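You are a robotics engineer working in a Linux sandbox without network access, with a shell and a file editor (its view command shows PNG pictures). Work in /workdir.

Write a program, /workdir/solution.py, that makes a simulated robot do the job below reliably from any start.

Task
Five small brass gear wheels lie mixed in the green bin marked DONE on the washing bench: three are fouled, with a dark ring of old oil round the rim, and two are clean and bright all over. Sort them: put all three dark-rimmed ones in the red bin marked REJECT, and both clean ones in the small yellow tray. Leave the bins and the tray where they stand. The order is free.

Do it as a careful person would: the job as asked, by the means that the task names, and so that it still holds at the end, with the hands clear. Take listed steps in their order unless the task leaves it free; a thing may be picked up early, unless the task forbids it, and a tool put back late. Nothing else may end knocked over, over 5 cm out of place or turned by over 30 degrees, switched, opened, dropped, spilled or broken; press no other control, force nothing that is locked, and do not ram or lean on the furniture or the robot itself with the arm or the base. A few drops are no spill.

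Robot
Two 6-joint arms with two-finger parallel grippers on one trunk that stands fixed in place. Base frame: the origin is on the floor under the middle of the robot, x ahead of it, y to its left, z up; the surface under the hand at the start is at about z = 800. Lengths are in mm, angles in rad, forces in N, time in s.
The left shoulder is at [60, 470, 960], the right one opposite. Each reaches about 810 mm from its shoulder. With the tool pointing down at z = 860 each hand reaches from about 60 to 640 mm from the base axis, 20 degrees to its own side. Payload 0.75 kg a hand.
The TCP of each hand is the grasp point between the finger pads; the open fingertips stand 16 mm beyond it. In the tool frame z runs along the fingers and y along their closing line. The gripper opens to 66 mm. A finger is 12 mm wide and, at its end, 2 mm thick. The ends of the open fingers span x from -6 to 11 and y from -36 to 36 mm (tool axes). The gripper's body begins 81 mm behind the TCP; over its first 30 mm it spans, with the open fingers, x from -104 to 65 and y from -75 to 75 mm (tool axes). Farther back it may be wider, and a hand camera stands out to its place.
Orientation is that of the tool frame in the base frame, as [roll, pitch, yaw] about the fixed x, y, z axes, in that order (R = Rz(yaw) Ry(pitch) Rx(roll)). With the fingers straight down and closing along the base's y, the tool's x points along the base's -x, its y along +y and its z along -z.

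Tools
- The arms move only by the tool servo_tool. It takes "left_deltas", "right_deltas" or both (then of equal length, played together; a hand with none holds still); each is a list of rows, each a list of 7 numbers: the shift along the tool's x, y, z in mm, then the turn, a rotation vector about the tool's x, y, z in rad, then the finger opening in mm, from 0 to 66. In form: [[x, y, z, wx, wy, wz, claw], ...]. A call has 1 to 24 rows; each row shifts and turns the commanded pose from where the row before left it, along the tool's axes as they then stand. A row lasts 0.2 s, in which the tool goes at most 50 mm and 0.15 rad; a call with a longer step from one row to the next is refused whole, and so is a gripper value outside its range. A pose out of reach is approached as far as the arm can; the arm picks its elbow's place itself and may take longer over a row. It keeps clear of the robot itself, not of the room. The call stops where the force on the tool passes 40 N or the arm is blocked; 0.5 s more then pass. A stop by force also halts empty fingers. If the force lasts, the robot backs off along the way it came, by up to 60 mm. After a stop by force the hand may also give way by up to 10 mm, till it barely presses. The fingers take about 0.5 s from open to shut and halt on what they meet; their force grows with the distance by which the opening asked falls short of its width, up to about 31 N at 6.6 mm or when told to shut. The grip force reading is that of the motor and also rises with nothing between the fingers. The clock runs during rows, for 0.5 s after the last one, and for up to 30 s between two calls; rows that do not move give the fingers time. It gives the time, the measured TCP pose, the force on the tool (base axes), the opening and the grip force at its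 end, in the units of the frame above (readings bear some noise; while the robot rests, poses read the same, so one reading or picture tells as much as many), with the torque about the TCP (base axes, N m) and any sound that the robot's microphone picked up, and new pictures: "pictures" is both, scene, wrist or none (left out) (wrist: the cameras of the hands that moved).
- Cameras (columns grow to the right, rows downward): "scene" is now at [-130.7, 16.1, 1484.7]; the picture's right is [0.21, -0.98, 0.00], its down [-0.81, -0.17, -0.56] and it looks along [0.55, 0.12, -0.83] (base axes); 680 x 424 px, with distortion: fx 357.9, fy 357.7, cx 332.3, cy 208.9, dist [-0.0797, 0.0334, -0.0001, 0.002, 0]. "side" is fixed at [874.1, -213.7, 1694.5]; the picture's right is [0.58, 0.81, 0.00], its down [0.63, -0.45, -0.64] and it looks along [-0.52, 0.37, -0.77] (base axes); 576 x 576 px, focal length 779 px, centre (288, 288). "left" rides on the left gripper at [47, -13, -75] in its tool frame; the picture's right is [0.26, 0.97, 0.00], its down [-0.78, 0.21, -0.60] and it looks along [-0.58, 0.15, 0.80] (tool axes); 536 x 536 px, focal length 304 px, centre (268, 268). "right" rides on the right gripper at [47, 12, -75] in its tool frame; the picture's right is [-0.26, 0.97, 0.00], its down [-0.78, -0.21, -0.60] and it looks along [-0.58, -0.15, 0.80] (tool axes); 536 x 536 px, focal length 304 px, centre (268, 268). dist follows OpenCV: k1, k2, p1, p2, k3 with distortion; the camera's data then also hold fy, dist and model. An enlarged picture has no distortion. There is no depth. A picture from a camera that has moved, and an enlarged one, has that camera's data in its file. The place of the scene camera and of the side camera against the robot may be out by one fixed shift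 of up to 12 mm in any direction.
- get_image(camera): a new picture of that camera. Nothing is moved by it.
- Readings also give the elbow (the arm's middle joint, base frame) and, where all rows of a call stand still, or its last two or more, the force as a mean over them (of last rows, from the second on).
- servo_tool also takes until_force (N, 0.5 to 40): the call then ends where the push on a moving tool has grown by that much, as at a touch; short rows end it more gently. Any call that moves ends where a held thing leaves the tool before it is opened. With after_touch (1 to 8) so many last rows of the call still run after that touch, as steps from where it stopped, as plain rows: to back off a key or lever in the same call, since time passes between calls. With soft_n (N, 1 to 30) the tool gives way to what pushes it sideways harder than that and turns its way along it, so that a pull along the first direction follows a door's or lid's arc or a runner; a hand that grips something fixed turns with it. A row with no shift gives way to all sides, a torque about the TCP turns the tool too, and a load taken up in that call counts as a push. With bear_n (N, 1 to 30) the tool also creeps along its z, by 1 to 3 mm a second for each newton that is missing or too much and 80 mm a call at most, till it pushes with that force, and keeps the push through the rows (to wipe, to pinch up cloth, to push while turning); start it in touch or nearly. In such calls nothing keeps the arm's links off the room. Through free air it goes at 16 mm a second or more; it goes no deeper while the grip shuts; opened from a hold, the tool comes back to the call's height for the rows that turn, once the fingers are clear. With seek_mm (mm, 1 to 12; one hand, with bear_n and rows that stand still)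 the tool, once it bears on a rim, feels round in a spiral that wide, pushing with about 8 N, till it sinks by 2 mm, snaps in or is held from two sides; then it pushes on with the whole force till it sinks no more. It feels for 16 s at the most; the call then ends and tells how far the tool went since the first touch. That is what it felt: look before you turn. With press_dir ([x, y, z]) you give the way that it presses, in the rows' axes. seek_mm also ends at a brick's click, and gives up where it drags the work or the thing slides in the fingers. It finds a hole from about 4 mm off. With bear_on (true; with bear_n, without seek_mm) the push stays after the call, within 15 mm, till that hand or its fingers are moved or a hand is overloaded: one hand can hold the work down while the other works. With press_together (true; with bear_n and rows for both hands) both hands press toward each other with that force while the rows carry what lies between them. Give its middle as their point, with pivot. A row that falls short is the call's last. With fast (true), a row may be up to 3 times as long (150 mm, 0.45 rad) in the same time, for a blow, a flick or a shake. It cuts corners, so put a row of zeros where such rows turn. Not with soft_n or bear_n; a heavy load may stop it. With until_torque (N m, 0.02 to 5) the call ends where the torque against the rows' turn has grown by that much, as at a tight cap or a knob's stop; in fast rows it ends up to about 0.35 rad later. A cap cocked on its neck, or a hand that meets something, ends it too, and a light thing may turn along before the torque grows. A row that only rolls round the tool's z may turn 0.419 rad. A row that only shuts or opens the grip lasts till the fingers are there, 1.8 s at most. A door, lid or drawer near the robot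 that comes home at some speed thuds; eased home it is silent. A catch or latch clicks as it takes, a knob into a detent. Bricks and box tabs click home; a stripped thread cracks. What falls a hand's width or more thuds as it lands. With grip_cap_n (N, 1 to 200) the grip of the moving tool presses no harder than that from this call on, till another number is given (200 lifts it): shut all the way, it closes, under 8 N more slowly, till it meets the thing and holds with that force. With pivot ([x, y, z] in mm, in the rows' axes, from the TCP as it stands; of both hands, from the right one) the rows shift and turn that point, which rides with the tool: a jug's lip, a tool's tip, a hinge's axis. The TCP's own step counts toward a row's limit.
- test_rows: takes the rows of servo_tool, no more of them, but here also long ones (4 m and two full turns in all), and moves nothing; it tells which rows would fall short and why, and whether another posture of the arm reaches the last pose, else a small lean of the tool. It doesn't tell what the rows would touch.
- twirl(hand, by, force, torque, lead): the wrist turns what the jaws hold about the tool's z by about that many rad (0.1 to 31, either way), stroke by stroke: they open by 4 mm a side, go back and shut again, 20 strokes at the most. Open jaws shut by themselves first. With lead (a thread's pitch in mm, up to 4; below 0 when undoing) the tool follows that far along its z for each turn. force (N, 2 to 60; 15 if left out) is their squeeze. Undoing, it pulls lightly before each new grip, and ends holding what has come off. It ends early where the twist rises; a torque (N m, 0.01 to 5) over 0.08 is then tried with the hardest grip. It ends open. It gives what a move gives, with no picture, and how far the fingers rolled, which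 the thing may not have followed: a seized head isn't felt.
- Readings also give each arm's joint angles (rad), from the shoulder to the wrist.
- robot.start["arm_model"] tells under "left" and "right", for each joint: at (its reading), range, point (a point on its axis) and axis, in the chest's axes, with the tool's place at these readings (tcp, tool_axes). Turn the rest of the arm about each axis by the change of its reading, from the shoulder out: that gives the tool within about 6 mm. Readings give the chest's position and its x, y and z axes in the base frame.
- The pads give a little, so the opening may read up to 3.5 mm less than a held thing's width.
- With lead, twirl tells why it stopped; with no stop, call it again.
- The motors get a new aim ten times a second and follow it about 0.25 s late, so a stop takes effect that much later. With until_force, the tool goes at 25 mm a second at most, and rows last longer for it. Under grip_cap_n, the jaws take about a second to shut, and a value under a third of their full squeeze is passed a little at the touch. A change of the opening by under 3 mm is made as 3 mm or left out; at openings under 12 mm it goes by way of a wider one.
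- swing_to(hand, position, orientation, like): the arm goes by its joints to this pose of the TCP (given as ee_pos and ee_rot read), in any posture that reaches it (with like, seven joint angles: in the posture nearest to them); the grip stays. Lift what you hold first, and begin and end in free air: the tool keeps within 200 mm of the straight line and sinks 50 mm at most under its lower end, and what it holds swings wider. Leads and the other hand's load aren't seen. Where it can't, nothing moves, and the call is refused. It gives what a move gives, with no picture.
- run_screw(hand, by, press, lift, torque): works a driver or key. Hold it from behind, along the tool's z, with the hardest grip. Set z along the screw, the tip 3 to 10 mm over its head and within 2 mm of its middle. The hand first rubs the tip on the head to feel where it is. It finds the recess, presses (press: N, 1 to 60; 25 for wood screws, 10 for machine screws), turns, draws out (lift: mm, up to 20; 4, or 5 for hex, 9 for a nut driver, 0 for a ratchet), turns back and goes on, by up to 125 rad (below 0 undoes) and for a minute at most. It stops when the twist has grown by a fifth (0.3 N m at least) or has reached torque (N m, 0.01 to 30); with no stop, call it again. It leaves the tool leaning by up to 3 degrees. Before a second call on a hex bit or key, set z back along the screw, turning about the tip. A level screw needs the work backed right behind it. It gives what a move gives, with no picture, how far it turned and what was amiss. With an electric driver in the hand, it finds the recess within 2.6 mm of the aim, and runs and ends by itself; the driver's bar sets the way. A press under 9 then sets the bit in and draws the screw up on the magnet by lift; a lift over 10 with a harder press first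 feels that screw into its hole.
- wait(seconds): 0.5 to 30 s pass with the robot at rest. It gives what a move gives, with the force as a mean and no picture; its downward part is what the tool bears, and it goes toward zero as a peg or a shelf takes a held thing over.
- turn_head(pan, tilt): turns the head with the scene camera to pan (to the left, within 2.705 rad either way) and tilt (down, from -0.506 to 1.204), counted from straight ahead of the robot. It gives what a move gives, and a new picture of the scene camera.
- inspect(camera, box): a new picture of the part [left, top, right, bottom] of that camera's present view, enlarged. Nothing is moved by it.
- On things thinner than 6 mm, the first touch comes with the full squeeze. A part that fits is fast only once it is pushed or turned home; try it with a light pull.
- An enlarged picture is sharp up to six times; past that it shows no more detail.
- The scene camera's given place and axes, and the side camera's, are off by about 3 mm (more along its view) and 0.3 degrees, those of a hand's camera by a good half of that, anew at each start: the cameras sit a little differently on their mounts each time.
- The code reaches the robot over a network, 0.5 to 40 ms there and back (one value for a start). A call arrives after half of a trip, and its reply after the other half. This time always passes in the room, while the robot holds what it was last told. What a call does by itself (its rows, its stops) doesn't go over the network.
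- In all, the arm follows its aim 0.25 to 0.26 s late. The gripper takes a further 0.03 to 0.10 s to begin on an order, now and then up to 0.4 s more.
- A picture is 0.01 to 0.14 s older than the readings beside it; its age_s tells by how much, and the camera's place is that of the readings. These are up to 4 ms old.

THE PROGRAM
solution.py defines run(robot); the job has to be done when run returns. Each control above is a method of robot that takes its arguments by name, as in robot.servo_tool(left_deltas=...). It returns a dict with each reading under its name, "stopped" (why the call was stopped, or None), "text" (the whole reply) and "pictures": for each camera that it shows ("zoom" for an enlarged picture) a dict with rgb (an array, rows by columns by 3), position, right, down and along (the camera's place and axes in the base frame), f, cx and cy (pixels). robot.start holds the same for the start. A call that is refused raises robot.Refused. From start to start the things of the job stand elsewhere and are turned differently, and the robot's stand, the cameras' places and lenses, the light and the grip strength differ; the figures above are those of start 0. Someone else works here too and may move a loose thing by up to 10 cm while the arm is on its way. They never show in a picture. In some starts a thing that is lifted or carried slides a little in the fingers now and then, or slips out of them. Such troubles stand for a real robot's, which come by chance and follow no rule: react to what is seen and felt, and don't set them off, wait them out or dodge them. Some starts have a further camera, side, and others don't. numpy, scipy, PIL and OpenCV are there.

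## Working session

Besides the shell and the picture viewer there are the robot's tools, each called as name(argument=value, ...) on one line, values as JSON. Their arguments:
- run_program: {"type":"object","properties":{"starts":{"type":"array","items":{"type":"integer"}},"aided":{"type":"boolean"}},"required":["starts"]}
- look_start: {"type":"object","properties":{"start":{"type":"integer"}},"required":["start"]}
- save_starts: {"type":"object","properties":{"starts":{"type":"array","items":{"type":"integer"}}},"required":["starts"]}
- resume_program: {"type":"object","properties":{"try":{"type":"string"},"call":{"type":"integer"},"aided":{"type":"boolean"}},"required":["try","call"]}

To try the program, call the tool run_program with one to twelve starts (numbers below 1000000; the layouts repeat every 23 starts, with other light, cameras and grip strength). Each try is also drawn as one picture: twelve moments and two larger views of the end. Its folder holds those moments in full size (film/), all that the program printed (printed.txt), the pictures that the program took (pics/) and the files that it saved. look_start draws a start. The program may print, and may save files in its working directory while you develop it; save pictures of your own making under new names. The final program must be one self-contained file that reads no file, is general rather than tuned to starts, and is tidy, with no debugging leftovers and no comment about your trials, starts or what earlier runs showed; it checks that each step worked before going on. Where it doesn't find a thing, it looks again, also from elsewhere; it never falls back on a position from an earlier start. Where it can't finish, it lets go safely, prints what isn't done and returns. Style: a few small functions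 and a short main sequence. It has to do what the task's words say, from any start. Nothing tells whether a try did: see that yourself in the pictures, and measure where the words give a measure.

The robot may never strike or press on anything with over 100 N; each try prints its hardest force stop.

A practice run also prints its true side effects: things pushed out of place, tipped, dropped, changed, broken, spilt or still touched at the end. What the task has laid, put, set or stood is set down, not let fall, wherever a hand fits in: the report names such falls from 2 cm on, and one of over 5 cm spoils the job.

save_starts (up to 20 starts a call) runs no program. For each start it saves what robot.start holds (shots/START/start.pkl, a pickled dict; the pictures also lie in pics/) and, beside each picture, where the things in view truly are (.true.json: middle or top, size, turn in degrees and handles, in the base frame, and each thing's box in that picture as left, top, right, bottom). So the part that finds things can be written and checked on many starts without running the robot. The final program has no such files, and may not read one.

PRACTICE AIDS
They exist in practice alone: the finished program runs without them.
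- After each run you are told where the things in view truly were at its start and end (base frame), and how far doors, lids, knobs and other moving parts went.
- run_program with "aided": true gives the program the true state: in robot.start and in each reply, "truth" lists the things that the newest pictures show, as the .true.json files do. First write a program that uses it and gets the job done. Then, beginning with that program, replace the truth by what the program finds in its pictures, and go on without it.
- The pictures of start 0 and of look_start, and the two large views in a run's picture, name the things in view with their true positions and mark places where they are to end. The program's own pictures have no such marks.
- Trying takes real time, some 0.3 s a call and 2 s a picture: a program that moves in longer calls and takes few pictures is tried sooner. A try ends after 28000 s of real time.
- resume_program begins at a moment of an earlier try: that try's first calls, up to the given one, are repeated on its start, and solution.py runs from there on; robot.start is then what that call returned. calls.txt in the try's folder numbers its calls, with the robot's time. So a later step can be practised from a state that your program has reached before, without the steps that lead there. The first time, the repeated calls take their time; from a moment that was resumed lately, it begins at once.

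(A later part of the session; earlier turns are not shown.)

```bash
cd /workdir; ls; ls dev runs; wc -l dev/p_*.py; cat build.sh; cat dev/p_see.py
```

```text
build.sh
dev
lay.py
ov.py
pics
runs
shots
solution.py
start0
summ.py
dev:
acc.py
base.py
boxfit.py
col.py
collect.py
e1.py
e2.py
e3.py
ev.py
fr.py
handerr.py
hook.py
hov.py
kin.py
land.py
lg.py
lowfail.py
mont.py
p_act.py
p_plan.py
p_scene.py
p_see.py
pnp.py
show.py
slip.py
t_box.py
t_crop.py
t_det.py
t_fit.py
t_fit2.py
t_g.py
t_gap.py
t_gear.py
t_hold.py
t_hub.py
t_map.py
t_path.py
t_plan.py
t_shape.py
t_teeth.py
t_tray.py
t_why.py
tr.py
tray.py

runs:
003_start0
004_start0
004_start1
004_start4
004_start8
005_start14
006_start18
007_start0
008_start1
008_start18
008_start2
008_start7
009_start0
009_start11
009_start15
009_start18
009_start19
009_start2
009_start22
009_start7
010_start10
010_start13
010_start16
010_start17
010_start18
010_start21
010_start22
010_start24
010_start25
010_start3
010_start34
010_start38
  344 dev/p_act.py
  169 dev/p_plan.py
   84 dev/p_scene.py
  260 dev/p_see.py
  857 total
#!/bin/sh
cd /workdir
cat dev/p_see.py dev/p_scene.py dev/p_plan.py dev/p_act.py > solution.py
[ "$1" = final ] || cat dev/hook.py >> solution.py
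python3 -c "import ast;ast.parse(open('/workdir/solution.py').read())"
"""Sorts five brass gears out of the green bin: fouled ones to the red bin, clean ones to the yellow tray."""
from dataclasses import dataclass

import cv2
import numpy as np
from scipy.optimize import linear_sum_assignment
from scipy.spatial.transform import Rotation

BENCH_Z = 800.0
GEAR_RADIUS, HUB_RADIUS, GEAR_HEIGHT, TEETH = 17.5, 11.0, 16.0, 16
GEAR_TOP_Z = BENCH_Z + 19.0
HOME = {"fouled": "red", "clean": "yellow"}
COUNT = {"fouled": 3, "clean": 2}


class Trouble(Exception):
    """A step didn't work out."""


def spin(angle):
    return np.array([[np.cos(angle), -np.sin(angle)], [np.sin(angle), np.cos(angle)]])


# ---------------------------------------------------------------- the things on the bench

@dataclass(eq=False)
class Gear:
    """Seen from above, a fouled gear shows its ring, or its teeth if it lies upside down; only the top has a hub."""
    kind: str
    xy: np.ndarray
    toothed: bool = False
    hub: bool = True


@dataclass(eq=False)
class Box:
    """An open bin or tray; its front wall, at the local -y end, may be lower than the others."""
    colour: str
    width: float
    length: float
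    height: float
    front: float
    wall: float
    xy: np.ndarray = None
    yaw: float = 0.0

    def local(self, xy):
        return (xy - self.xy) @ spin(self.yaw)

    def world(self, xy):
        return xy @ spin(self.yaw).T + self.xy

    def holds(self, xy, margin=0.0):
        return np.all(np.abs(self.local(xy)) < np.array([self.width, self.length]) / 2 - margin, axis=-1)

    def slots(self):
        """Places for a gear, in the box's own axes, that leave room for the others."""
        if self.width == self.length:
            return np.array([spin(turn) @ (22, 0) for turn in np.radians(np.arange(0, 360, 15))])
        return np.array([(x, y) for x in range(-30, 31, 10) for y in (-50, 0, 50)])

    def corners(self):
        end, slope = self.length / 2, self.height - self.front
        side = [(end, 0), (end, self.height), (slope - end, self.height), (-end, self.front), (-end, 0)]
        return np.array([(s * self.width / 2, y, BENCH_Z + z) for s in (-1, 1) for y, z in side])

    def clearance(self, points):
        """How far each point stays beside or above the nearest wall."""
        x, y = np.moveaxis(self.local(points[..., :2]), -1, 0)
        z = points[..., 2] - BENCH_Z
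        across, along = np.abs(x) - self.width / 2, np.abs(y) - self.length / 2
        side_top = np.minimum(self.height, self.front + np.maximum(y + self.length / 2, 0))
        end_top = np.where(y > 0, self.height, self.front)
        sides = np.maximum(np.maximum(np.abs(across) - self.wall, along), z - side_top)
        ends = np.maximum(np.maximum(np.abs(along) - self.wall, across), z - end_top)
        return np.minimum(sides, ends)


# ---------------------------------------------------------------- seeing

def project(picture, points):
    """Pixel coordinates of points in the base frame; far outside the picture for those behind the camera."""
    offset = points - picture["position"]
    depth = np.maximum(offset @ picture["along"], 1e-3)
    x, y = (np.clip(offset @ picture[axis] / depth, -2, 2) for axis in ("right", "down"))
    k1, k2, p1, p2, k3 = picture.get("dist", np.zeros(5))
    r2 = np.minimum(x * x + y * y, 2.5)
    gain = 1 + r2 * (k1 + r2 * (k2 + r2 * k3))
    u = x * gain + 2 * p1 * x * y + p2 * (r2 + 2 * x * x)
    v = y * gain + p1 * (r2 + 2 * y * y) + 2 * p2 * x * y
    return np.stack([picture["cx"] + picture["f"] * u, picture["cy"] + picture.get("fy", picture["f"]) * v], -1)


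def greenness(rgb):
    """Green over blue for green pixels, else 0: the green bin has more of it than the green bench."""
    red, green, blue = np.moveaxis(rgb, -1, 0)
    return np.where((green > 1.5 * red) & (green > 1.1 * blue) & (green > 0.12), green / (blue + 0.01), 0)


class TopView:
    """A picture laid out on the level plane of the gear tops: columns run along x, rows along y."""

    def __init__(self, picture, centre, half_size, step):
        self.eye, self.step = np.asarray(picture["position"]), step
        self.origin = np.asarray(centre, float) - half_size
        columns, rows = (2 * np.broadcast_to(half_size, 2) / step).astype(int) + 1
        x, y = np.meshgrid(self.origin[0] + step * np.arange(columns), self.origin[1] + step * np.arange(rows))
        uv = (project(picture, np.stack([x, y, np.full_like(x, GEAR_TOP_Z)], -1)) - 0.5).astype(np.float32)
        source = cv2.GaussianBlur(picture["rgb"].astype(np.float32) / 255, (0, 0), 0.7)
        self.rgb = cv2.remap(source, uv[..., 0], uv[..., 1], cv2.INTER_LINEAR)
        self.hue, self.saturation, self.value = cv2.split(cv2.cvtColor(self.rgb, cv2.COLOR_RGB2HSV))
        greens = greenness(source[::4, ::4])
        self.bench_green = np.percentile(greens[greens > 0], 35) if greens.any() else 1.3

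    def cells(self, points):
        """Where points above or below the plane appear in this view."""
        scale = (GEAR_TOP_Z - self.eye[2]) / np.minimum(points[:, 2:] - self.eye[2], -10)
        return (self.eye[:2] + (points[:, :2] - self.eye[:2]) * scale - self.origin) / self.step

    def colour_mask(self, colour):
        hue, saturation, lit = self.hue, self.saturation, self.value > 0.12
        if colour == "red":
            return lit & ((hue < 16) | (hue > 335)) & (saturation > 0.35)
        if colour == "yellow":
            return lit & (hue > 30) & (hue < 64) & (saturation > 0.45)
        return greenness(self.rgb) > 1.17 * min(self.bench_green, 1.55)


def fit_box(view, box, near=None):
    """Lays the box's outline over its colour: turned any way `near` a point, or else close to its known place.

    Returns (x, y, yaw), the part of the outline seen in that colour, and the part of what is seen that disagrees.
    Dark grey and unseen places count neither way, since the robot may be hiding the box there.
    """
    mask = view.colour_mask(box.colour)
    hidden = (view.value < 0.12) | ((view.saturation < 0.3) & (view.value < 0.45))
    neutral = (view.saturation < 0.3) | ((view.hue > 30) & (view.hue < 100))
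    weight = np.select([mask, hidden, neutral], [1, 0, -0.15], -1).astype(np.float32)
    corners = box.corners()
    guess, hold = (np.r_[box.xy, box.yaw], (8, 8, 50000)) if near is None else (np.r_[near, 0], (0.05, 0.05, 0))

    def outline(pose):
        points = np.c_[corners[:, :2] @ spin(pose[2]).T + pose[:2], corners[:, 2]]
        return cv2.convexHull((view.cells(points) * 16).astype(np.int32))

    def inside(pose):
        return cv2.fillConvexPoly(np.zeros(mask.shape, np.uint8), outline(pose), 1, shift=4)

    def score(pose):
        return float(np.vdot(weight, inside(pose))) * view.step ** 2 - (pose - guess) ** 2 @ hold

    def climb(pose):
        best, stride = score(pose), 12.0
        moves = np.array([(x, y, a / 90) for x in (-1, 0, 1) for y in (-1, 0, 1) for a in (-1, 0, 1)])
        while stride > 0.7:
            scores = [score(pose + stride * move) for move in moves]
            if max(scores) > best:
                pose, best = pose + stride * moves[np.argmax(scores)], max(scores)
            else:
                stride /= 2
        return pose

    seeds = [guess]
    if near is not None:
        shifts, turns = range(-50, 51, 25), np.radians(range(0, 90 if box.width == box.length else 360, 30))
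        seeds = [max((guess + (x, y, turn) for x in shifts for y in shifts), key=score) for turn in turns]
    pose = max(map(climb, sorted(seeds, key=score)[-6:]), key=score)
    covered = inside(pose) > 0
    around = cv2.dilate(covered.astype(np.uint8), np.ones((int(60 / view.step),) * 2)) > 0
    right = (mask & covered).sum()
    wrong = (covered & (weight == -1)).sum() + (mask & around & ~covered).sum()
    return pose, right / max(cv2.contourArea(outline(pose)) / 256, 1), wrong / max(right + wrong, 1)


def find_box(picture, box):
    """Searches the whole bench in one picture; returns what fit_box gives for the best patch of the box's colour."""
    view = TopView(picture, (460, 0), np.array([300, 760]), 4.0)
    mask = cv2.morphologyEx(view.colour_mask(box.colour).astype(np.uint8), cv2.MORPH_OPEN, np.ones((3, 3)))
    _, _, stats, centres = cv2.connectedComponentsWithStats(mask)
    fits = [(None, 0, 1)]
    for i in 1 + np.argsort(-stats[1:, cv2.CC_STAT_AREA])[:3]:
        if stats[i, cv2.CC_STAT_AREA] * view.step ** 2 > 0.2 * box.width * box.length:
            centre = view.origin + centres[i] * view.step
            fits.append(fit_box(TopView(picture, centre, box.length + 40, 2.0), box, centre))
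    return max(fits, key=lambda fit: fit[1] - 2 * fit[2])


def ring_mean(view, image, inner, outer):
    """The mean of an image over a ring round every point."""
    axis = view.step * np.arange(-int(outer / view.step) - 1, int(outer / view.step) + 2)
    radius = np.hypot(*np.meshgrid(axis, axis))
    ring = np.clip(np.minimum(radius - inner if inner else 9, outer - radius) / view.step + 0.5, 0, 1)
    return cv2.filter2D(image.astype(np.float32), -1, ring / ring.sum())


def colours_round(view, centres, radii):
    """The colours at 96 angles round each centre, each a mean over the radii."""
    angles = np.linspace(0, 2 * np.pi, 96, endpoint=False)
    points = centres[:, None, None] + np.multiply.outer(radii, np.c_[np.cos(angles), np.sin(angles)])
    cells = ((points - view.origin) / view.step).astype(np.float32).reshape(-1, 96, 2)
    return cv2.remap(view.rgb, cells, None, cv2.INTER_LINEAR).reshape(len(centres), len(radii), 96, 3).mean(1)


def has_teeth(view, xy):
    centres = xy + 0.75 * np.array([(x, y) for x in range(-5, 6) for y in range(-5, 6)])
    waves = np.fft.rfft(np.sqrt(colours_round(view, centres, (14.5, 15.5, 16.5, 17.5))), axis=1) / 96
    power = (np.abs(waves) ** 2).sum(-1)
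    others = power[:, TEETH + np.array([-5, -4, -3, -2, 2, 3, 4, 5])].mean(1)
    return np.max(power[:, TEETH] / (others + 1e-5)) > 5


def has_hub(view, xy):
    shade = np.log(view.rgb.sum(-1) + 0.1)
    detail = cv2.GaussianBlur(shade, (0, 0), 0.7 / view.step) - cv2.GaussianBlur(shade, (0, 0), 1.5 / view.step)
    column, row = np.round((xy - view.origin) / view.step).astype(int)
    return ring_mean(view, detail ** 2, 0, 7)[row, column] > 0.012 ** 2


def has_dark_ring(view, xy):
    hub, ring = (colours_round(view, xy[None], radii)[0, :, 0] for radii in ((6, 7, 8), (13.5, 14.5, 15.5)))
    return np.mean(hub > 1.25 * ring + 0.03) > 0.85


def brassiness(view):
    """1 where the view has the colour of brass and is about the brightest thing nearby, 0 elsewhere."""
    red, green, blue = cv2.split(view.rgb)
    light = np.minimum(red, green)
    coloured = ((light - blue > 0.1 * view.value + 0.02) | (light > 0.9)) & (green > 0.5 * red)
    shine = light + np.maximum(light - blue, 0)
    disc = cv2.getStructuringElement(cv2.MORPH_ELLIPSE, (int(16 / view.step) | 1,) * 2)
    brightest = cv2.dilate(cv2.GaussianBlur(shine, (0, 0), 1.5 / view.step), disc)
    return coloured * np.clip((shine / (brightest + 0.02) - 0.55) / 0.15, 0, 1)


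def paleness(view):
    """How much paler a gear-sized disc is than the yellow round it: so brass shows in the yellow tray."""
    yellowish = (view.hue > 25) & (view.hue < 64) & (view.value > 0.12)
    (inner, disc), (outer, ring) = ([ring_mean(view, image, *radii) for image in (view.saturation * yellowish, yellowish)]
                                    for radii in ((0, 15), (18, 23)))
    return (outer / (ring + 0.01) - inner / (disc + 0.01)) * (disc > 0.9) * (ring > 0.4)


def find_gears(picture, centre, half_size):
    """A fouled gear is a brass hub in a dark ring; a clean one is brass right out to its teeth."""
    view = TopView(picture, centre, half_size + 25, 0.75)
    brass = brassiness(view)
    dark = (view.saturation < 0.45) & (brass < 0.5) & ((view.hue < 90) | (view.saturation < 0.25)) | (view.value < 0.1)
    hub = ring_mean(view, brass, 0, HUB_RADIUS) - ring_mean(view, brass, HUB_RADIUS, 15)
    face = ring_mean(view, brass, 0, 16) - ring_mean(view, brass, 17, 22)
    gears = []
    for kind, response, confirms in (("fouled", hub * (ring_mean(view, dark, 13, 16) > 0.5), has_dark_ring),
                                     ("clean", face * (ring_mean(view, brass, 11.5, 14.5) > 0.75), has_teeth),
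                                     ("clean", 6 * paleness(view), has_teeth)):
        while response.max() > 0.55:
            row, column = np.unravel_index(response.argmax(), response.shape)
            xy = view.origin + view.step * np.array([column, row])
            if all(np.linalg.norm(xy - gear.xy) > 25 for gear in gears) and confirms(view, xy):
                gears.append(Gear(kind, xy, kind == "clean", has_hub(view, xy)))
            cv2.circle(response, (int(column), int(row)), int(12 / view.step), 0, -1)
    return gears
```

```bash
cd /workdir; cat dev/p_scene.py dev/p_plan.py
```

```text
# ---------------------------------------------------------------- what is known of the scene

class Scene:
    """Where the boxes and the gears are, in the terms of the arms' own readings."""

    def __init__(self):
        self.boxes = {"green": Box("green", 200, 260, 90, 45, 4), "red": Box("red", 140, 200, 70, 35, 4),
                      "yellow": Box("yellow", 110, 110, 40, 40, 3)}
        self.gears, self.held = [], None
        self.offset, self.trust = np.zeros(2), 0.0  # from the scene camera's places to the arms'
        self.landmarks = []  # the gears as the scene camera last saw them
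        self.back = 480.0  # cabinets stand behind the green bin: the gripper's body keeps before this x
        self.mishaps = []  # the poses that were being tried when something went wrong

    def found_boxes(self):
        return [box for box in self.boxes.values() if box.xy is not None]

    def box_at(self, xy):
        return next((box for box in self.found_boxes() if box.holds(xy)), None)

    def floor_at(self, xy):
        return BENCH_Z + sum(box.wall * box.holds(xy) for box in self.found_boxes())

    def unsorted(self):
        return [gear for gear in self.gears if self.box_at(gear.xy) is not self.boxes[HOME[gear.kind]]]

    def complete(self):
        return len(self.found_boxes()) == len(self.boxes) and len(self.gears) == sum(COUNT.values())

    def put_box(self, box, pose):
        """Sets a box's place; the gears in it go along."""
        if box.xy is not None:
            period = np.pi / 2 if box.width == box.length else np.pi
            turn = (pose[2] - box.yaw + period / 2) % period - period / 2
            for gear in self.gears:
                if box.holds(gear.xy):
                    gear.xy = pose[:2] + spin(turn) @ (gear.xy - box.xy)
        elif box.colour == "green":
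            self.back = pose[0] + box.length / 2 - 14
        box.xy, box.yaw = pose[:2], pose[2]

    def align(self, seen, weight):
        """Keeps the offset at the weighted mean of how the hand cameras and the scene camera differ about the gears."""
        shifts = np.reshape([new.xy - old.xy for new in seen for old in self.landmarks if new.toothed == old.toothed], (-1, 2))
        shifts = shifts[np.linalg.norm(shifts, axis=1) < (22 if self.trust else 36)]
        if len(shifts):
            agree = np.linalg.norm(shifts[:, None] - shifts, axis=-1) < 10
            self.trust += weight
            by = shifts[agree[np.argmax(agree.sum(1) - np.linalg.norm(shifts, axis=1) / 40)]].mean(0) * weight / self.trust
            self.offset, self.back = self.offset + by, self.back + by[0]
            for thing in [*self.found_boxes(), *self.gears, *self.landmarks]:
                thing.xy = thing.xy + by

    def note(self, seen):
        """Takes each gear seen for a known one nearby, or for one still missing; returns those that it was taken for."""
        def mismatch(new, old):
            if new.toothed != old.toothed and (old.xy is not None or old.kind == "clean"):
                return 100
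            far = 5 if old.xy is None else np.linalg.norm(new.xy - old.xy) ** 0.5
            return far + (new.kind != old.kind) * (4 if new.hub else 1)

        kinds = [gear.kind for gear in [*self.gears, self.held] if gear]
        known = self.gears + [Gear(kind, None, True) for kind, count in COUNT.items() for _ in range(count - kinds.count(kind))]
        cost = np.reshape([[mismatch(new, old) for old in known] for new in seen], (len(seen), len(known)))
        pairs = [(seen[i], known[j]) for i, j in zip(*linear_sum_assignment(cost)) if cost[i, j] < 100]
        for new, old in pairs:
            old.xy, old.toothed = new.xy, new.toothed
        self.gears = [gear for gear in known if gear.xy is not None]
        return [old for _, old in pairs]

    def clearance(self, points, but=None):
        """How far each point stays from the walls and the gears; a gear may be passed more closely than a wall."""
        room = np.full(points.shape[:-1], 50.0)
        for box in self.found_boxes():
            near = box.holds(points[..., :2], -40) & (points[..., 2] < BENCH_Z + box.height + 20)
            room[near] = np.minimum(room[near], box.clearance(points[near]))
        low = points[..., 2] < GEAR_TOP_Z + 15
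        for gear in self.gears:
            if gear is not but:
                beside = np.linalg.norm(points[low][:, :2] - gear.xy, axis=-1) - GEAR_RADIUS
                room[low] = np.minimum(room[low], 3 + np.maximum(beside, points[low][:, 2] - GEAR_TOP_Z))
        return room


# ---------------------------------------------------------------- the shape and the reach of an arm
# A pose is [x, y, z, lean toward +x, lean toward +y, turn about the vertical] of the point between the fingertips.
# Above AIM_Z, its x and y tell where the tool points at that height: so the hand comes and goes along its own axis.

SHOULDER = {"left": np.array([60.0, 470.0, 960.0]), "right": np.array([60.0, -470.0, 960.0])}
LINK, WRIST_TO_TIPS, TCP_TO_TIPS = 303.0, 210.0, 10.0
MAX_STRETCH, AIM_Z = 590.0, GEAR_TOP_Z + 7
GRASP_OPENING, RELEASE_OPENING = 51.0, 42.0


def tool_axes(pose):
    lean_x, lean_y, turn = np.reshape(pose, (-1, 6))[:, 3:].T
    rotation = Rotation.from_rotvec(np.c_[lean_y, -lean_x, 0 * turn]) * Rotation.from_rotvec(np.outer(turn, (0, 0, 1)))
    return (rotation.as_matrix() * (-1, 1, -1)).reshape(*np.shape(pose)[:-1], 3, 3)


def tips(pose):
    z = tool_axes(pose)[..., 2]
    return pose[..., :3] + np.maximum(pose[..., 2:3] - AIM_Z, 0) * z / z[..., 2:] * (1, 1, 0)


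def block(near, far):
    """Points along the edges of a block between two rectangles (x from, x to, y from, y to, z) in the tool frame."""
    near, far = (np.array([(r[i], r[j], r[4] - TCP_TO_TIPS) for i, j in ((0, 2), (1, 2), (1, 3), (0, 3))]) for r in (near, far))
    edges = [*zip(near, np.roll(near, 1, 0)), *zip(near, far)]
    return np.vstack([np.linspace(a, b, int(np.linalg.norm(a - b) / 12) + 2) for a, b in edges])


def fingers(opening):
    half = opening / 2
    tip, middle, root = (-6, 6, half, half + 2, 16), (-28, 28, half, half + 28, -50), (-22, 22, half, half + 28, -79)
    finger = np.vstack([block(tip, middle), block(middle, root)])
    return np.vstack([finger, finger * (1, -1, 1)])


BODY_PARTS = (((-21, 21, -76, 76), -79, -110), ((41, 65, -22, 22), -75, -97),
              ((-115, -62, -22, 22), -88, -137), ((-42, 35, -35, 35), -100, -230))
BODY = np.vstack([block((*rectangle, near), (*rectangle, far)) for rectangle, near, far in BODY_PARTS])
BODY_TRACK = np.vstack([block((*rectangle, near), (*rectangle, -160)) for rectangle, near, _ in BODY_PARTS[:3]])


def placed(points, pose):
    return points @ np.swapaxes(tool_axes(pose), -1, -2) + tips(pose)[..., None, :]


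def posture(hand, pose):
    """How far the wrist is from the shoulder, how far it is bent and how far it is rolled."""
    x, y, z = np.moveaxis(tool_axes(pose), -1, 0)
    wrist = tips(pose) - WRIST_TO_TIPS * z - SHOULDER[hand]
    stretch, bearing = np.linalg.norm(wrist, axis=-1), np.arctan2(wrist[..., 1], wrist[..., 0])
    slope = np.arcsin(wrist[..., 2] / stretch) - np.arccos(np.minimum(stretch / (2 * LINK), 1))
    forearm = np.stack([np.cos(slope) * np.cos(bearing), np.cos(slope) * np.sin(bearing), np.sin(slope)], -1)
    hinge = np.cross(forearm, z)
    return stretch, np.arccos((forearm * z).sum(-1)), np.arctan2((hinge * x).sum(-1), (hinge * y).sum(-1))


def bearing(hand, xy):
    return np.arctan2(xy[..., 1] - SHOULDER[hand][1], xy[..., 0] - SHOULDER[hand][0])


def eased(hand, pose, back, reach):
    """The pose, leaned outward as far as the reach needs and, above the boxes, kept away from the cabinets."""
    pose, height = pose.copy(), max(pose[2] - AIM_Z, 0)
    most, way = reach - np.interp(height, (30, 130), (0, 25)), bearing(hand, pose[:2])
    pose[5] = np.clip(pose[5], way - 2.8, way + 2.8)
    for _ in range(5):
        pose[3:5] += spin(way)[:, 0] * max(posture(hand, pose)[0] - most, 0) / (WRIST_TO_TIPS + height)
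    pose[0] -= max(placed(BODY, pose)[:, 0].max() - back, 0) * np.clip((pose[2] - 870) / 50, 0, 1)
    return pose


# ---------------------------------------------------------------- choosing the moves

HOPELESS = 110.0


def tightness(room):
    return (np.maximum(18 - room, 0) / 4) ** 2 + 20 * np.maximum(2 - room, 0)


def best_pose(scene, hand, spots, gear=None, like=None, extra=lambda poses: 0):
    """The cost and the pose of the best way to have the fingers round `gear`, or to set a gear down near a spot.

    It tries many poses, then ever finer changes of the best. `like` is a pose to stay close to.
    """
    opening, most_lift = (GRASP_OPENING, 3) if gear else (RELEASE_OPENING, 12)
    wander = 2.5 if len(spots) > 1 and not gear else 0
    low_parts = np.vstack([fingers(opening), BODY_TRACK])
    sway = np.maximum(-60 - low_parts[:, 2], 0).clip(max=25) / 6  # the body lies farther from where it is read
    limits = np.array([np.inf, np.inf, most_lift, 0.65, 0.11 if gear else 0.2, 2.7])

    def rate(trials):
        x, y, lift, pitch, roll, turn = trials.T
        turn = turn + bearing(hand, trials)
        z = scene.floor_at(trials[:, :2]) + 8 + np.abs(lift) + 5 * np.abs(pitch) + opening / 2 * np.abs(roll)
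        poses = np.c_[x, y, z, pitch * np.cos(turn) - roll * np.sin(turn), pitch * np.sin(turn) + roll * np.cos(turn), turn]
        stretch, bend, twist = posture(hand, poses)
        usable = np.flatnonzero((stretch < MAX_STRETCH - 2) & (bend > 0.45) & (bend < 1.95) & (np.abs(twist) < 2.75))[:1200]
        cost = (pitch / np.where(pitch > 0, 0.35, 0.2)) ** 2 + (roll / 0.08) ** 2 + (4 * lift / most_lift) ** 2
        cost += (np.maximum(stretch - 550, 0) / 17) ** 2 + 0.1 * twist ** 2 + extra(poses)
        alike = [np.exp(-(((poses - mishap) / (25, 25, 50, 0.4, 0.4, 0.4)) ** 2).sum(-1)) for mishap in scene.mishaps]
        cost += 12 * np.tanh(sum(alike) / 3)
        if like is not None:
            cost += np.abs(turn - like[5])
        trials, poses, cost = trials[usable], poses[usable], cost[usable]
        cost += tightness((scene.clearance(placed(low_parts, poses), gear) - sway).min(-1))
        cost += tightness(scene.back + 10 - placed(BODY, poses)[..., 0].max(-1))
        cost += 0 if gear else tightness(scene.clearance(poses[:, :3] * (1, 1, 0)) - GEAR_RADIUS)
        best = np.argsort(cost)[:25]
        return trials[best], poses[best], cost[best]

    random = np.random.default_rng(0)
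    trials = np.c_[random.choice(spots, 12000), random.uniform(-1, 1, (12000, 4)) * limits[2:]]
    for scale in (1.0, 0.8, 0.6, 0.4, 0.25, 0):
        trials, poses, cost = rate(trials)
        if not len(trials):
            return np.inf, None
        changes = random.normal(size=(12, *trials.shape)) * scale * (wander, wander, most_lift / 3, 0.08, 0.04, 0.15)
        trials = np.clip(np.vstack([trials, *(trials + changes)]), -limits, limits)
    return cost[0], poses[0]


def tool_lean(pose):
    return tool_axes(pose)[..., 2, :2]


def best_release(scene, hand, spots, grasp, like):
    """As best_pose; the gear should come down about as level as it was taken."""
    return best_pose(scene, hand, spots, None, like,
                     lambda poses: (np.linalg.norm(tool_lean(poses) - tool_lean(grasp), axis=-1) / 0.3) ** 3)


def relay_spot(scene):
    """The cost and the place of the best spot, in the green bin or on the bench by it, that both hands can reach."""
    def farness(points):
        return sum((np.maximum(np.linalg.norm(points[..., :2] - s[:2], axis=-1) - 590, 0) / 30) ** 2 for s in SHOULDER.values())

    def exposure(points):
        """A gear that slips near the bench's front edge may go over it."""
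        return (np.maximum(scene.back - 150 - points[..., 0], 0) / 30) ** 2 * ~scene.boxes["green"].holds(points[..., :2])

    spots = np.array([(x, y) for x in np.arange(scene.back - 212, scene.back - 70, 12) for y in range(-156, 157, 12)])
    free = scene.clearance(np.c_[spots, np.zeros(len(spots))]) > GEAR_RADIUS + 12
    spots = spots[free & (farness(spots) < 12) & ~scene.boxes["red"].holds(spots) & ~scene.boxes["yellow"].holds(spots)]
    options, inside = [(np.inf, None)], scene.boxes["green"].holds(spots)
    for hand, some in ((hand, some) for hand in SHOULDER for some in (spots[inside], spots[~inside]) if len(some)):
        _, pose = best_pose(scene, hand, some, Gear("", None), extra=lambda poses: farness(poses) + exposure(poses))
        if pose is not None:
            cost = sum(best_pose(scene, either, [pose[:2]], Gear("", None))[0] for either in SHOULDER)
            options.append((cost + exposure(pose), pose[:2]))
    return min(options, key=lambda option: option[0])


def next_move(scene):
    """The easiest move (hand, gear, box, spots in the box's axes): a gear goes home, or to where the other hand can take it."""
    gears, green = scene.unsorted(), scene.boxes["green"]
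    grasps = {(hand, gear): best_pose(scene, hand, [gear.xy], gear)[0] for hand in SHOULDER for gear in gears}
    homes = {kind: scene.boxes[HOME[kind]] for kind in {gear.kind for gear in gears}}
    releases = {(hand, kind): best_pose(scene, hand, box.world(box.slots()))[0] for hand in SHOULDER for kind, box in homes.items()}
    moves = [(cost + releases[hand, gear.kind], hand, gear, homes[gear.kind], homes[gear.kind].slots())
             for (hand, gear), cost in grasps.items()]
    if min(move[0] for move in moves) > 15:
        detour, spot = relay_spot(scene)
        other = {"left": "right", "right": "left"}
        moves += [(cost + detour + 8 + releases[other[hand], gear.kind], hand, gear, green, green.local(spot[None]))
                  for (hand, gear), cost in grasps.items() if spot is not None]
    return min(moves, key=lambda move: move[0])
```

```bash
cd /workdir; cat dev/p_act.py; cat dev/hook.py
```

```text
# ---------------------------------------------------------------- moving an arm

CARRY_Z, LOOK_Z = BENCH_Z + 158, BENCH_Z + 58
PARK = {"left": np.array([230.0, 600, 1050, 0, 0, 0]), "right": np.array([230.0, -600, 1050, 0, 0, 0])}
SHUT_OPENING = 6.0


def at(pose, xy=None, z=None):
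    return np.r_[pose[:2] if xy is None else xy, pose[2] if z is None else z, pose[3:]]


class Arm:
    """Keeps track of the commanded pose (aim), since the rows count from it."""

    def __init__(self, robot, hand, scene):
        self.robot, self.hand, self.scene = robot, hand, scene
        self.reading, self.opening = robot.start, GRASP_OPENING
        self.aim = self.pose()

    def pose(self):
        axes = Rotation.from_euler("xyz", self.reading[f"{self.hand}_ee_rot"]).as_matrix()
        lean = axes[:2, 2] / np.sinc(np.arccos(np.clip(-axes[2, 2], -1, 1)) / np.pi)
        pose = np.r_[self.reading[f"{self.hand}_ee_pos"] + TCP_TO_TIPS * axes[:, 2], lean, 0]
        pose[:3] += pose[:3] - tips(pose)
        upright, way = tool_axes(pose).T @ axes, bearing(self.hand, pose)
        pose[5] = way + (np.arctan2(upright[0, 1], upright[0, 0]) - way + np.pi) % (2 * np.pi) - np.pi
        return pose

    def width(self):
        return self.reading[f"{self.hand}_gripper_width"]

    def play(self, steps):
        """Plays the steps and tells whether they ran to their end."""
        rows = [[*map(float, step), float(self.opening)] for step in steps]
        for first in range(0, len(rows), 24):
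            self.reading = self.robot.servo_tool(**{f"{self.hand}_deltas": rows[first:first + 24]}, pictures="none")
            if self.reading["stopped"]:
                self.aim = self.pose()
            if self.scene.held and self.width() < 10:
                self.scene.held, self.aim = None, self.pose()
                raise Trouble(f"the gear slipped out of the {self.hand} hand")
            if self.reading["stopped"]:
                return False
        return True

    def path_to(self, goal, stride, reach):
        """The steps, in the tool's axes, along a straight line to the goal, gentle at both ends; and where they end."""
        least = int(np.max(np.abs(goal - self.aim) / (stride, stride, stride, 0.08, 0.08, 0.12))) + 1
        for count in range(least, least + 60):
            shares = np.cumsum(np.r_[0.5, np.ones(count - 1), 0.5]) / count if count > 1 else [1]
            path = np.array([eased(self.hand, self.aim + share * (goal - self.aim), self.scene.back, reach) for share in shares])
            start = eased(self.hand, self.aim, self.scene.back, reach)
            path = np.vstack([self.aim, path + np.outer(1 - np.array(shares), self.aim - start)])
            axes = tool_axes(path)
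            shifts = np.einsum("nji,nj->ni", axes[:-1], np.diff(tips(path) - TCP_TO_TIPS * axes[..., 2], axis=0))
            turns = Rotation.from_matrix(np.swapaxes(axes[:-1], 1, 2) @ axes[1:]).as_rotvec()
            if np.linalg.norm(shifts, axis=1).max() < 48 and np.linalg.norm(turns, axis=1).max() < 0.145:
                return np.c_[shifts, turns], path[-1]
        raise Trouble(f"the {self.hand} hand has no smooth way there")

    def move(self, goal, stride=36.0):
        """With the arm nearly straight, the joints' friction alone can stop a move; it then goes on, bent more."""
        for reach in MAX_STRETCH - np.array([0, 12, 24]):
            steps, self.aim = self.path_to(goal, stride, reach)
            if self.play(steps):
                return
            if posture(self.hand, self.aim)[0] < 560:
                break
        raise Trouble(f"the {self.hand} hand was stopped")

    def lower(self, goal):
        """Goes down to the goal by the readings, since the soft joints come to rest some way off the aim."""
        def corrected(miss):
            return np.r_[self.aim[:3] + miss, goal[3:]]

        if np.linalg.norm(goal[:2] - self.pose()[:2]) > 4:
            self.move(corrected(np.r_[goal[:2] - self.pose()[:2], 0]), 15.0)
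        self.move(at(corrected(goal[:3] - self.pose()[:3]), z=goal[2] - 6), 15.0)
        for _ in range(2):
            miss = goal[:3] - self.pose()[:3]
            if np.linalg.norm(miss) < 2 or miss[2] < -10:
                break
            self.move(corrected(miss), 15.0)
        return self.pose()[2] - goal[2]

    def rise(self):
        if self.aim[2] < CARRY_Z - 1:
            self.move(at(self.aim, z=CARRY_Z), 20.0)

    def travel(self, goal):
        self.rise()
        self.move(at(goal, z=max(goal[2], CARRY_Z)))

    def park(self):
        if np.abs(self.aim - PARK[self.hand]).max() > 1:
            self.travel(PARK[self.hand])

    def set_opening(self, opening):
        self.opening = opening
        self.play(np.zeros((3, 6)))

    def picture(self):
        """A picture of the hand camera, with the gear in the fingers blacked out."""
        picture = dict(self.robot.get_image(camera=self.hand)["pictures"][self.hand])
        if self.scene.held:
            gear = tips(self.pose())
            radius = picture["f"] * 27 / np.linalg.norm(gear - picture["position"])
            picture["rgb"] = cv2.circle(picture["rgb"].copy(), tuple(map(int, project(picture, gear))), int(radius), (0, 0, 0), -1)
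        return picture


# ---------------------------------------------------------------- looking

def shifted(picture, offset, drop=0.0):
    return {**picture, "position": picture["position"] + np.r_[offset, -drop]}


def scene_picture(robot, scene, pan=0.0):
    reply = robot.turn_head(pan=pan, tilt=0.8) if "head pan, tilt" in robot.start else robot.get_image(camera="scene")
    return shifted(reply["pictures"]["scene"], scene.offset)


def plausible(scene, gears):
    """The gears that lie over the bench and not in a wall."""
    return [gear for gear in gears if scene.back - 275 < gear.xy[0] < scene.back + 90
            and all(box.clearance(np.r_[gear.xy, 0]) > 3 for box in scene.found_boxes())]


def note_boxes(scene, picture, boxes):
    for box in boxes:
        pose, seen, wrong = find_box(picture, box)
        if wrong < 0.15 and seen > (0.5 if box.xy is None or np.linalg.norm(pose[:2] - box.xy) > 35 else 0.8):
            scene.put_box(box, pose)


def zoom_on(robot, scene, picture, centre):
    """The gears in an enlarged picture of a square of the bench."""
    corners = np.array([(*(centre + (x, y)), GEAR_TOP_Z) for x in (-170, 170) for y in (-170, 170)])
    pixels = np.clip(project(picture, corners), 0, np.array(picture["rgb"].shape[1::-1]) - 1)
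    if np.ptp(pixels, axis=0).min() < 20:
        return []
    zoom = robot.inspect(camera="scene", box=[int(v) for v in (*pixels.min(0), *pixels.max(0))])["pictures"]["zoom"]
    return plausible(scene, find_gears(shifted(zoom, scene.offset), centre, 160))


def survey(robot, scene, pan=0.0, places=()):
    """Finds the boxes with the scene camera, and the gears in and around them and at the further places."""
    picture = scene_picture(robot, scene, pan)
    note_boxes(scene, picture, scene.boxes.values())
    seen = []
    for centre in [*(box.xy for box in scene.found_boxes()), *places]:
        seen += [gear for gear in zoom_on(robot, scene, picture, centre)
                 if all(np.linalg.norm(gear.xy - other.xy) > 20 for other in seen)]
    scene.note(seen)
    scene.landmarks = seen


def look_at_gears(scene, arm):
    """Returns the gears that the hand camera sees; from close by they may show at a slightly different height."""
    picture, pose = arm.picture(), arm.pose()
    for drop in (0, 7, -7):
        seen = plausible(scene, find_gears(shifted(picture, (0, 0), drop), pose[:2], 110))
        if scene.held or any(np.linalg.norm(gear.xy - pose[:2]) < 30 for gear in seen):
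            scene.align(seen, 1 if pose[2] > LOOK_Z + 40 else 2)
            return scene.note(seen)
    return scene.note(plausible(scene, find_gears(picture, pose[:2], 110)))


def look_at_box(scene, arm, box):
    """Refines the box's place by the hand camera and returns the gears seen in it."""
    picture = arm.picture()
    pose, _, wrong = fit_box(TopView(picture, box.xy, box.length + 40, 2.0), box)
    if wrong > 0.28:
        raise Trouble(f"the {box.colour} box isn't where it was")
    scene.put_box(box, pose)
    return scene.note([gear for gear in find_gears(picture, box.xy, box.length / 2) if box.holds(gear.xy, 10)])


def look(scene, arm, box):
    """The green bin is too like the bench from close by, so the gears alone are the landmarks there."""
    return look_at_gears(scene, arm) if box is None or box.colour == "green" else look_at_box(scene, arm, box)


def peek(scene, arms, xy):
    """Looks down on a place with the camera of the nearer hand."""
    arm = take_turn(arms, "left" if xy[1] > 0 else "right")
    way = bearing(arm.hand, xy)
    arm.opening = 66
    arm.travel(np.r_[xy - 40 * spin(way)[:, 0], CARRY_Z + 30, 0, 0, way])
    picture = arm.picture()
    note_boxes(scene, picture, [box for box in scene.boxes.values() if box.xy is None])
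    scene.note(plausible(scene, find_gears(picture, xy, 150)))


def take_turn(arms, hand):
    """Parks any other arm and returns this one."""
    for arm in arms.values():
        if arm.hand != hand:
            arm.park()
    return arms.get(hand)


def take_stock(robot, scene, arms):
    """Looks with the hands out of the way; whatever is missing then is looked for from closer by and farther round."""
    take_turn(arms, None)
    survey(robot, scene)
    for box in reversed(scene.found_boxes()):
        if not scene.complete():
            peek(scene, arms, box.xy)
    for side in (1, -1):
        places = [np.array([scene.back - 120, side * y]) for y in (100, 350, 600)]
        if not scene.complete():
            take_turn(arms, None)
            survey(robot, scene, 0.4 * side, places)
        for xy in places:
            if not scene.complete():
                peek(scene, arms, xy)


# ---------------------------------------------------------------- taking a gear and setting it down

def hover(scene, arm, box, choose):
    """Goes over the pose that choose(like) gives, looks, and chooses anew until the choice stands."""
    cost, pose = choose(arm.aim if scene.held else None)
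    for _ in range(4):
        if cost > HOPELESS:
            raise Trouble(f"the {arm.hand} hand has no room to get there")
        arm.travel(pose)
        if scene.held:
            note_boxes(scene, scene_picture(arm.robot, scene), [box])
        seen = look(scene, arm, box)
        before, (cost, pose) = pose, choose(pose)
        change = np.linalg.norm(pose[:2] - before[:2]) if cost <= HOPELESS else np.inf
        if change < 30:
            if abs(pose[5] - before[5]) > 0.15 or change > 10:
                arm.travel(pose)
            return pose, seen
    raise Trouble("the place keeps changing")


def pick_up(scene, arm, gear):
    """Takes the gear and returns the pose in which it was taken."""
    box = scene.box_at(gear.xy)
    arm.opening = GRASP_OPENING
    pose, seen = hover(scene, arm, box, lambda like: best_pose(scene, arm.hand, [gear.xy], gear, like))
    if gear not in seen:
        scene.gears.remove(gear)
        raise Trouble(f"the {gear.kind} gear isn't where it was")
    for _ in range(3):
        for z in (LOOK_Z - 4, GEAR_TOP_Z + 14):
            arm.move(at(pose, gear.xy, z), 20.0)
            if gear in look(scene, arm, box):
                break
        if np.linalg.norm(gear.xy - pose[:2]) > 25:
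            raise Trouble(f"the {gear.kind} gear has moved")
        short = arm.lower(at(pose, gear.xy))
        scene.note(find_gears(arm.picture(), gear.xy, 15))
        off = (gear.xy - arm.pose()[:2]) @ spin(pose[5])
        if abs(off[0]) < 4.5 and abs(off[1]) < 6 and short < 4:
            break
    if short > 8:
        raise Trouble(f"something is in the way of the {arm.hand} hand")
    arm.set_opening(SHUT_OPENING)
    if not 28 < arm.width() < 39:
        arm.set_opening(GRASP_OPENING)
        raise Trouble(f"the {arm.hand} hand missed the gear")
    scene.gears.remove(gear)
    scene.held = gear
    return pose


def put_down(scene, arm, box, spots, grasp):
    """Sets the gear down at one of the spots, given in the box's axes, and looks whether it lies there."""
    pose, _ = hover(scene, arm, box, lambda like: best_release(scene, arm.hand, box.world(spots), grasp, like))
    spot = box.local(pose[:2])
    arm.move(at(pose, z=LOOK_Z), 20.0)
    look(scene, arm, box)
    if np.linalg.norm(box.world(spot) - pose[:2]) > 25:
        raise Trouble(f"the {box.colour} box has moved")
    if arm.lower(at(pose, box.world(spot))) > 9:
        raise Trouble("something is in the way of the gear")
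    gear, scene.held = scene.held, None
    gear.xy = arm.pose()[:2]
    scene.gears.append(gear)
    arm.set_opening(RELEASE_OPENING)
    arm.rise()
    arm.set_opening(66)
    if gear not in look(scene, arm, box):
        scene.gears.remove(gear)
        raise Trouble(f"the {gear.kind} gear isn't seen where it was set down")


def note_mishap(scene, arm, trouble):
    print(f"Trouble: {trouble}.")
    scene.mishaps.append(at(arm.aim, z=GEAR_TOP_Z))


def carry(scene, arm, gear, box, spots):
    """Takes a gear to the box; where it can't be set down there, it goes back into the green bin."""
    grasp, green = pick_up(scene, arm, gear), scene.boxes["green"]
    for box, spots in [(box, spots)] * 2 + [(green, green.slots())] * 3:
        try:
            return put_down(scene, arm, box, spots, grasp)
        except Trouble as trouble:
            if not scene.held:
                raise
            note_mishap(scene, arm, trouble)
    arm.travel(grasp)
    arm.move(at(grasp, z=LOOK_Z), 20.0)
    arm.lower(grasp)
    scene.held = None
    arm.set_opening(RELEASE_OPENING)
    raise Trouble("the gear went back to where it was")


def sort_known_gears(scene, arms):
    for _ in range(10):
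        if not scene.unsorted():
            return
        cost, hand, gear, box, spots = next_move(scene)
        print(hand, gear.kind, gear.xy.round(), "->", box.colour, round(min(cost, 999)))
        try:
            carry(scene, take_turn(arms, hand), gear, box, spots)
        except Trouble as trouble:
            return note_mishap(scene, arms[hand], trouble)


def run(robot):
    scene = Scene()
    arms = {hand: Arm(robot, hand, scene) for hand in SHOULDER}
    for _ in range(10):
        try:
            take_stock(robot, scene, arms)
            if len(scene.found_boxes()) < len(scene.boxes) or not scene.unsorted():
                break
            sort_known_gears(scene, arms)
        except Trouble as trouble:
            print(f"Trouble: {trouble}.")
        if scene.held:
            break
    take_turn(arms, None)
    print([(gear.kind, gear.xy.round()) for gear in scene.gears])


# ---- development hook
import pickle as _pickle, traceback as _tb
np.set_printoptions(precision=1, suppress=True)
_LOG = []
class _Spy:
    def __init__(s, robot): s._r = robot; s.start = robot.start; s.Refused = robot.Refused
    def __getattr__(s, name):
        f = getattr(s._r, name)
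        def call(**k):
            r = f(**k)
            e = {n: v for n, v in r.items() if n not in ('text', 'pictures')}
            e['pictures'] = {n: {**{a: b for a, b in p.items() if a != 'rgb'}, 'jpg': cv2.imencode('.png', np.asarray(p['rgb']))[1]} for n, p in r.get('pictures', {}).items()}
            _LOG.append(dict(name=name, args=k, r=e, where=[fr.name for fr in _tb.extract_stack()[:-1]][-5:], state=_state()))
            if r.get('stopped'): print('   STOP call', len(_LOG), r['stopped'][:150])
            return r
        return call
_ARMS = []
_init = Arm.__init__
def _arm_init(s, *a): _init(s, *a); _ARMS.append(s)
Arm.__init__ = _arm_init
def _state():
    if not _ARMS: return None
    sc = _ARMS[-1].scene
    return dict(aim={a.hand: a.aim.copy() for a in _ARMS[-2:]}, load={a.hand: sc.held is not None for a in _ARMS[-2:]}, gears=[(g.kind, g.xy.copy()) for g in sc.gears], boxes={n: (None if b.xy is None else (*b.xy, b.yaw)) for n, b in sc.boxes.items()}, offset=sc.offset.copy(), back=sc.back)
_run = run
def run(robot):
    _LOG.clear()
    try: _run(_Spy(robot))
    finally: _pickle.dump(dict(start_truth=robot.start.get('truth'), log=_LOG), open('log.pkl', 'wb'))
```

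```bash
cd /workdir; cat dev/ev.py; python3 dev/ev.py 010_start17 010_start38 010_start34 010_start24 2>&1 | head -120
```

```text
# bin movements, with what was believed at the time
import sys
exec(open('/workdir/dev/lg.py').read().split("if __name__")[0])
for run in sys.argv[1:]:
    L=load(run); last={}
    for i,e in enumerate(L):
        for t in e['r'].get('truth',[]):
            if t['name'] in('parts bin','kit tray') and 'centre' in t:
                k={200:'green',140:'red',110:'yellow'}.get(int(round(t['size'][0],-1)),'?'); v=np.array([*t['centre'],t.get('yaw',0),t.get('tilt',0)])
                if k in last and np.abs(v-last[k]).max()>2.5:
                    b=e['state']['boxes'].get(k)
                    print(run[4:],k,(v-last[k]).round(),'believed off',None if b is None else (np.array(b[:2])-last[k][:2]).round(),'%.0f'%((np.degrees(b[2])-last[k][3]+45)%90-45) if b else '','|',line(i,e).replace('sort_known_gears/','').replace('carry/','')[:120])
                    last[k]=v
                last.setdefault(k,v)
start17 red [-3. -1.  0.  1.  0.] believed off [ -8. -15.] -1 | 48 r put_down/rise n9 aim[422.  32. 958.] [ 12.  10. 199.] s565 err[-25. -25. -23.] F[18. 27.  2.] 33 w41.6
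start17 red [-3. -5.  0.  1.  0.] believed off [  3. -25.] -5 | 90 r put_down/rise n9 aim[446. -19. 958.] [  7.   9. 104.] s565 err[-15. -22. -22.] F[21. 24.  3.] 32 w42.1
start17 red [-12.  -9.   0.   3.   0.] believed off [ -6. -23.] -10 | 121 r put_down/rise n9 aim[419.  69. 958.] [ 5. 27. 81.] s531 err[-12. -68. -21.] F[16. 20. -0.] 26 w42.0
start17 yellow [-7.  3.  0.  2.  0.] believed off [-5. -1.] 0 | 144 r put_down/rise n9 aim[ 522. -440.  958.] [27. 22. 49.] s359 err[-72. -58.  -8.] F[ 4. -0. -7.] 8 w42.1
start38 red [-3.  1.  3.  0.  2.] believed off [-13.  -5.] -4 | 97 r put_down/lower n5 aim[370. 133. 811.] [ 8. 27. 81.] s583 err[ 7. -0. 17.] F[-0. -5. 14.] 15 w34.1
start38 red [ 1.  0. -3.  0. -2.] believed off [-10.  -6.] -4 | 98 r hover/travel/rise n9 aim[370. 133. 958.] [ 8. 27. 81.] s545 err[-20. -65. -24.] F[12. 22. -1.] 25 w34.1
start38 red [-1.  1.  3. -1.  3.] believed off [-7.  2.] -5 | 106 r put_down/lower n4 aim[371. 139. 814.] [ 7. 27. 87.] s590 err[ 7. -1. 15.] F[ -9. -22.  11.] 26 w34.1
start38 red [ 0. -1. -3.  0. -3.] believed off [-6.  1.] -4 | 108 r put_down/lower n1 aim[358. 130. 796.] [ 7. 26. 87.] s579 err[22.  4. 30.] F[17. 21. 16.] 31 w34.1
start38 red [-3.  1.  0.  0.  0.] believed off [-6.  2.] -4 | 109 r put_down/set_opening n3 aim[358. 130. 796.] [ 7. 26. 87.] s579 err[18.  2. 24.] F[ 2. -6. 11.] 13 w41.2
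start38 red [-4. -3.  0.  0.  0.] believed off [-3.  1.] -4 | 110 r put_down/rise n10 aim[358. 130. 958.] [ 7. 26. 87.] s548 err[-15. -63. -22.] F[10. 20. -1.] 23 w42.2
start34 red [0. 3. 5. 0. 3.] believed off [ 3. 24.] 0 | 123 l put_down/set_opening n3 aim[432. 482. 798.] [  1.   3. -96.] s371 err[ 13. -13.  16.] F[ 9. -7. 20.] 23 w43.0
start34 red [-1.  3. -5.  1. -3.] believed off [ 3. 21.] 0 | 124 l put_down/rise n10 aim[432. 482. 958.] [  1.   3. -96.] s421 err[ -5.  -6. -12.] F[ -1.   1. -10.] 10 w42.4
start24 yellow [-5. -2.  0. -1.  0.] believed off [-4. -0.] 1 | 93 r put_down/rise n9 aim[ 494. -348.  958.] [  4. -10. -81.] s492 err[-10.  20. -17.] F[-0. -2. -9.] 9 w42.1
```

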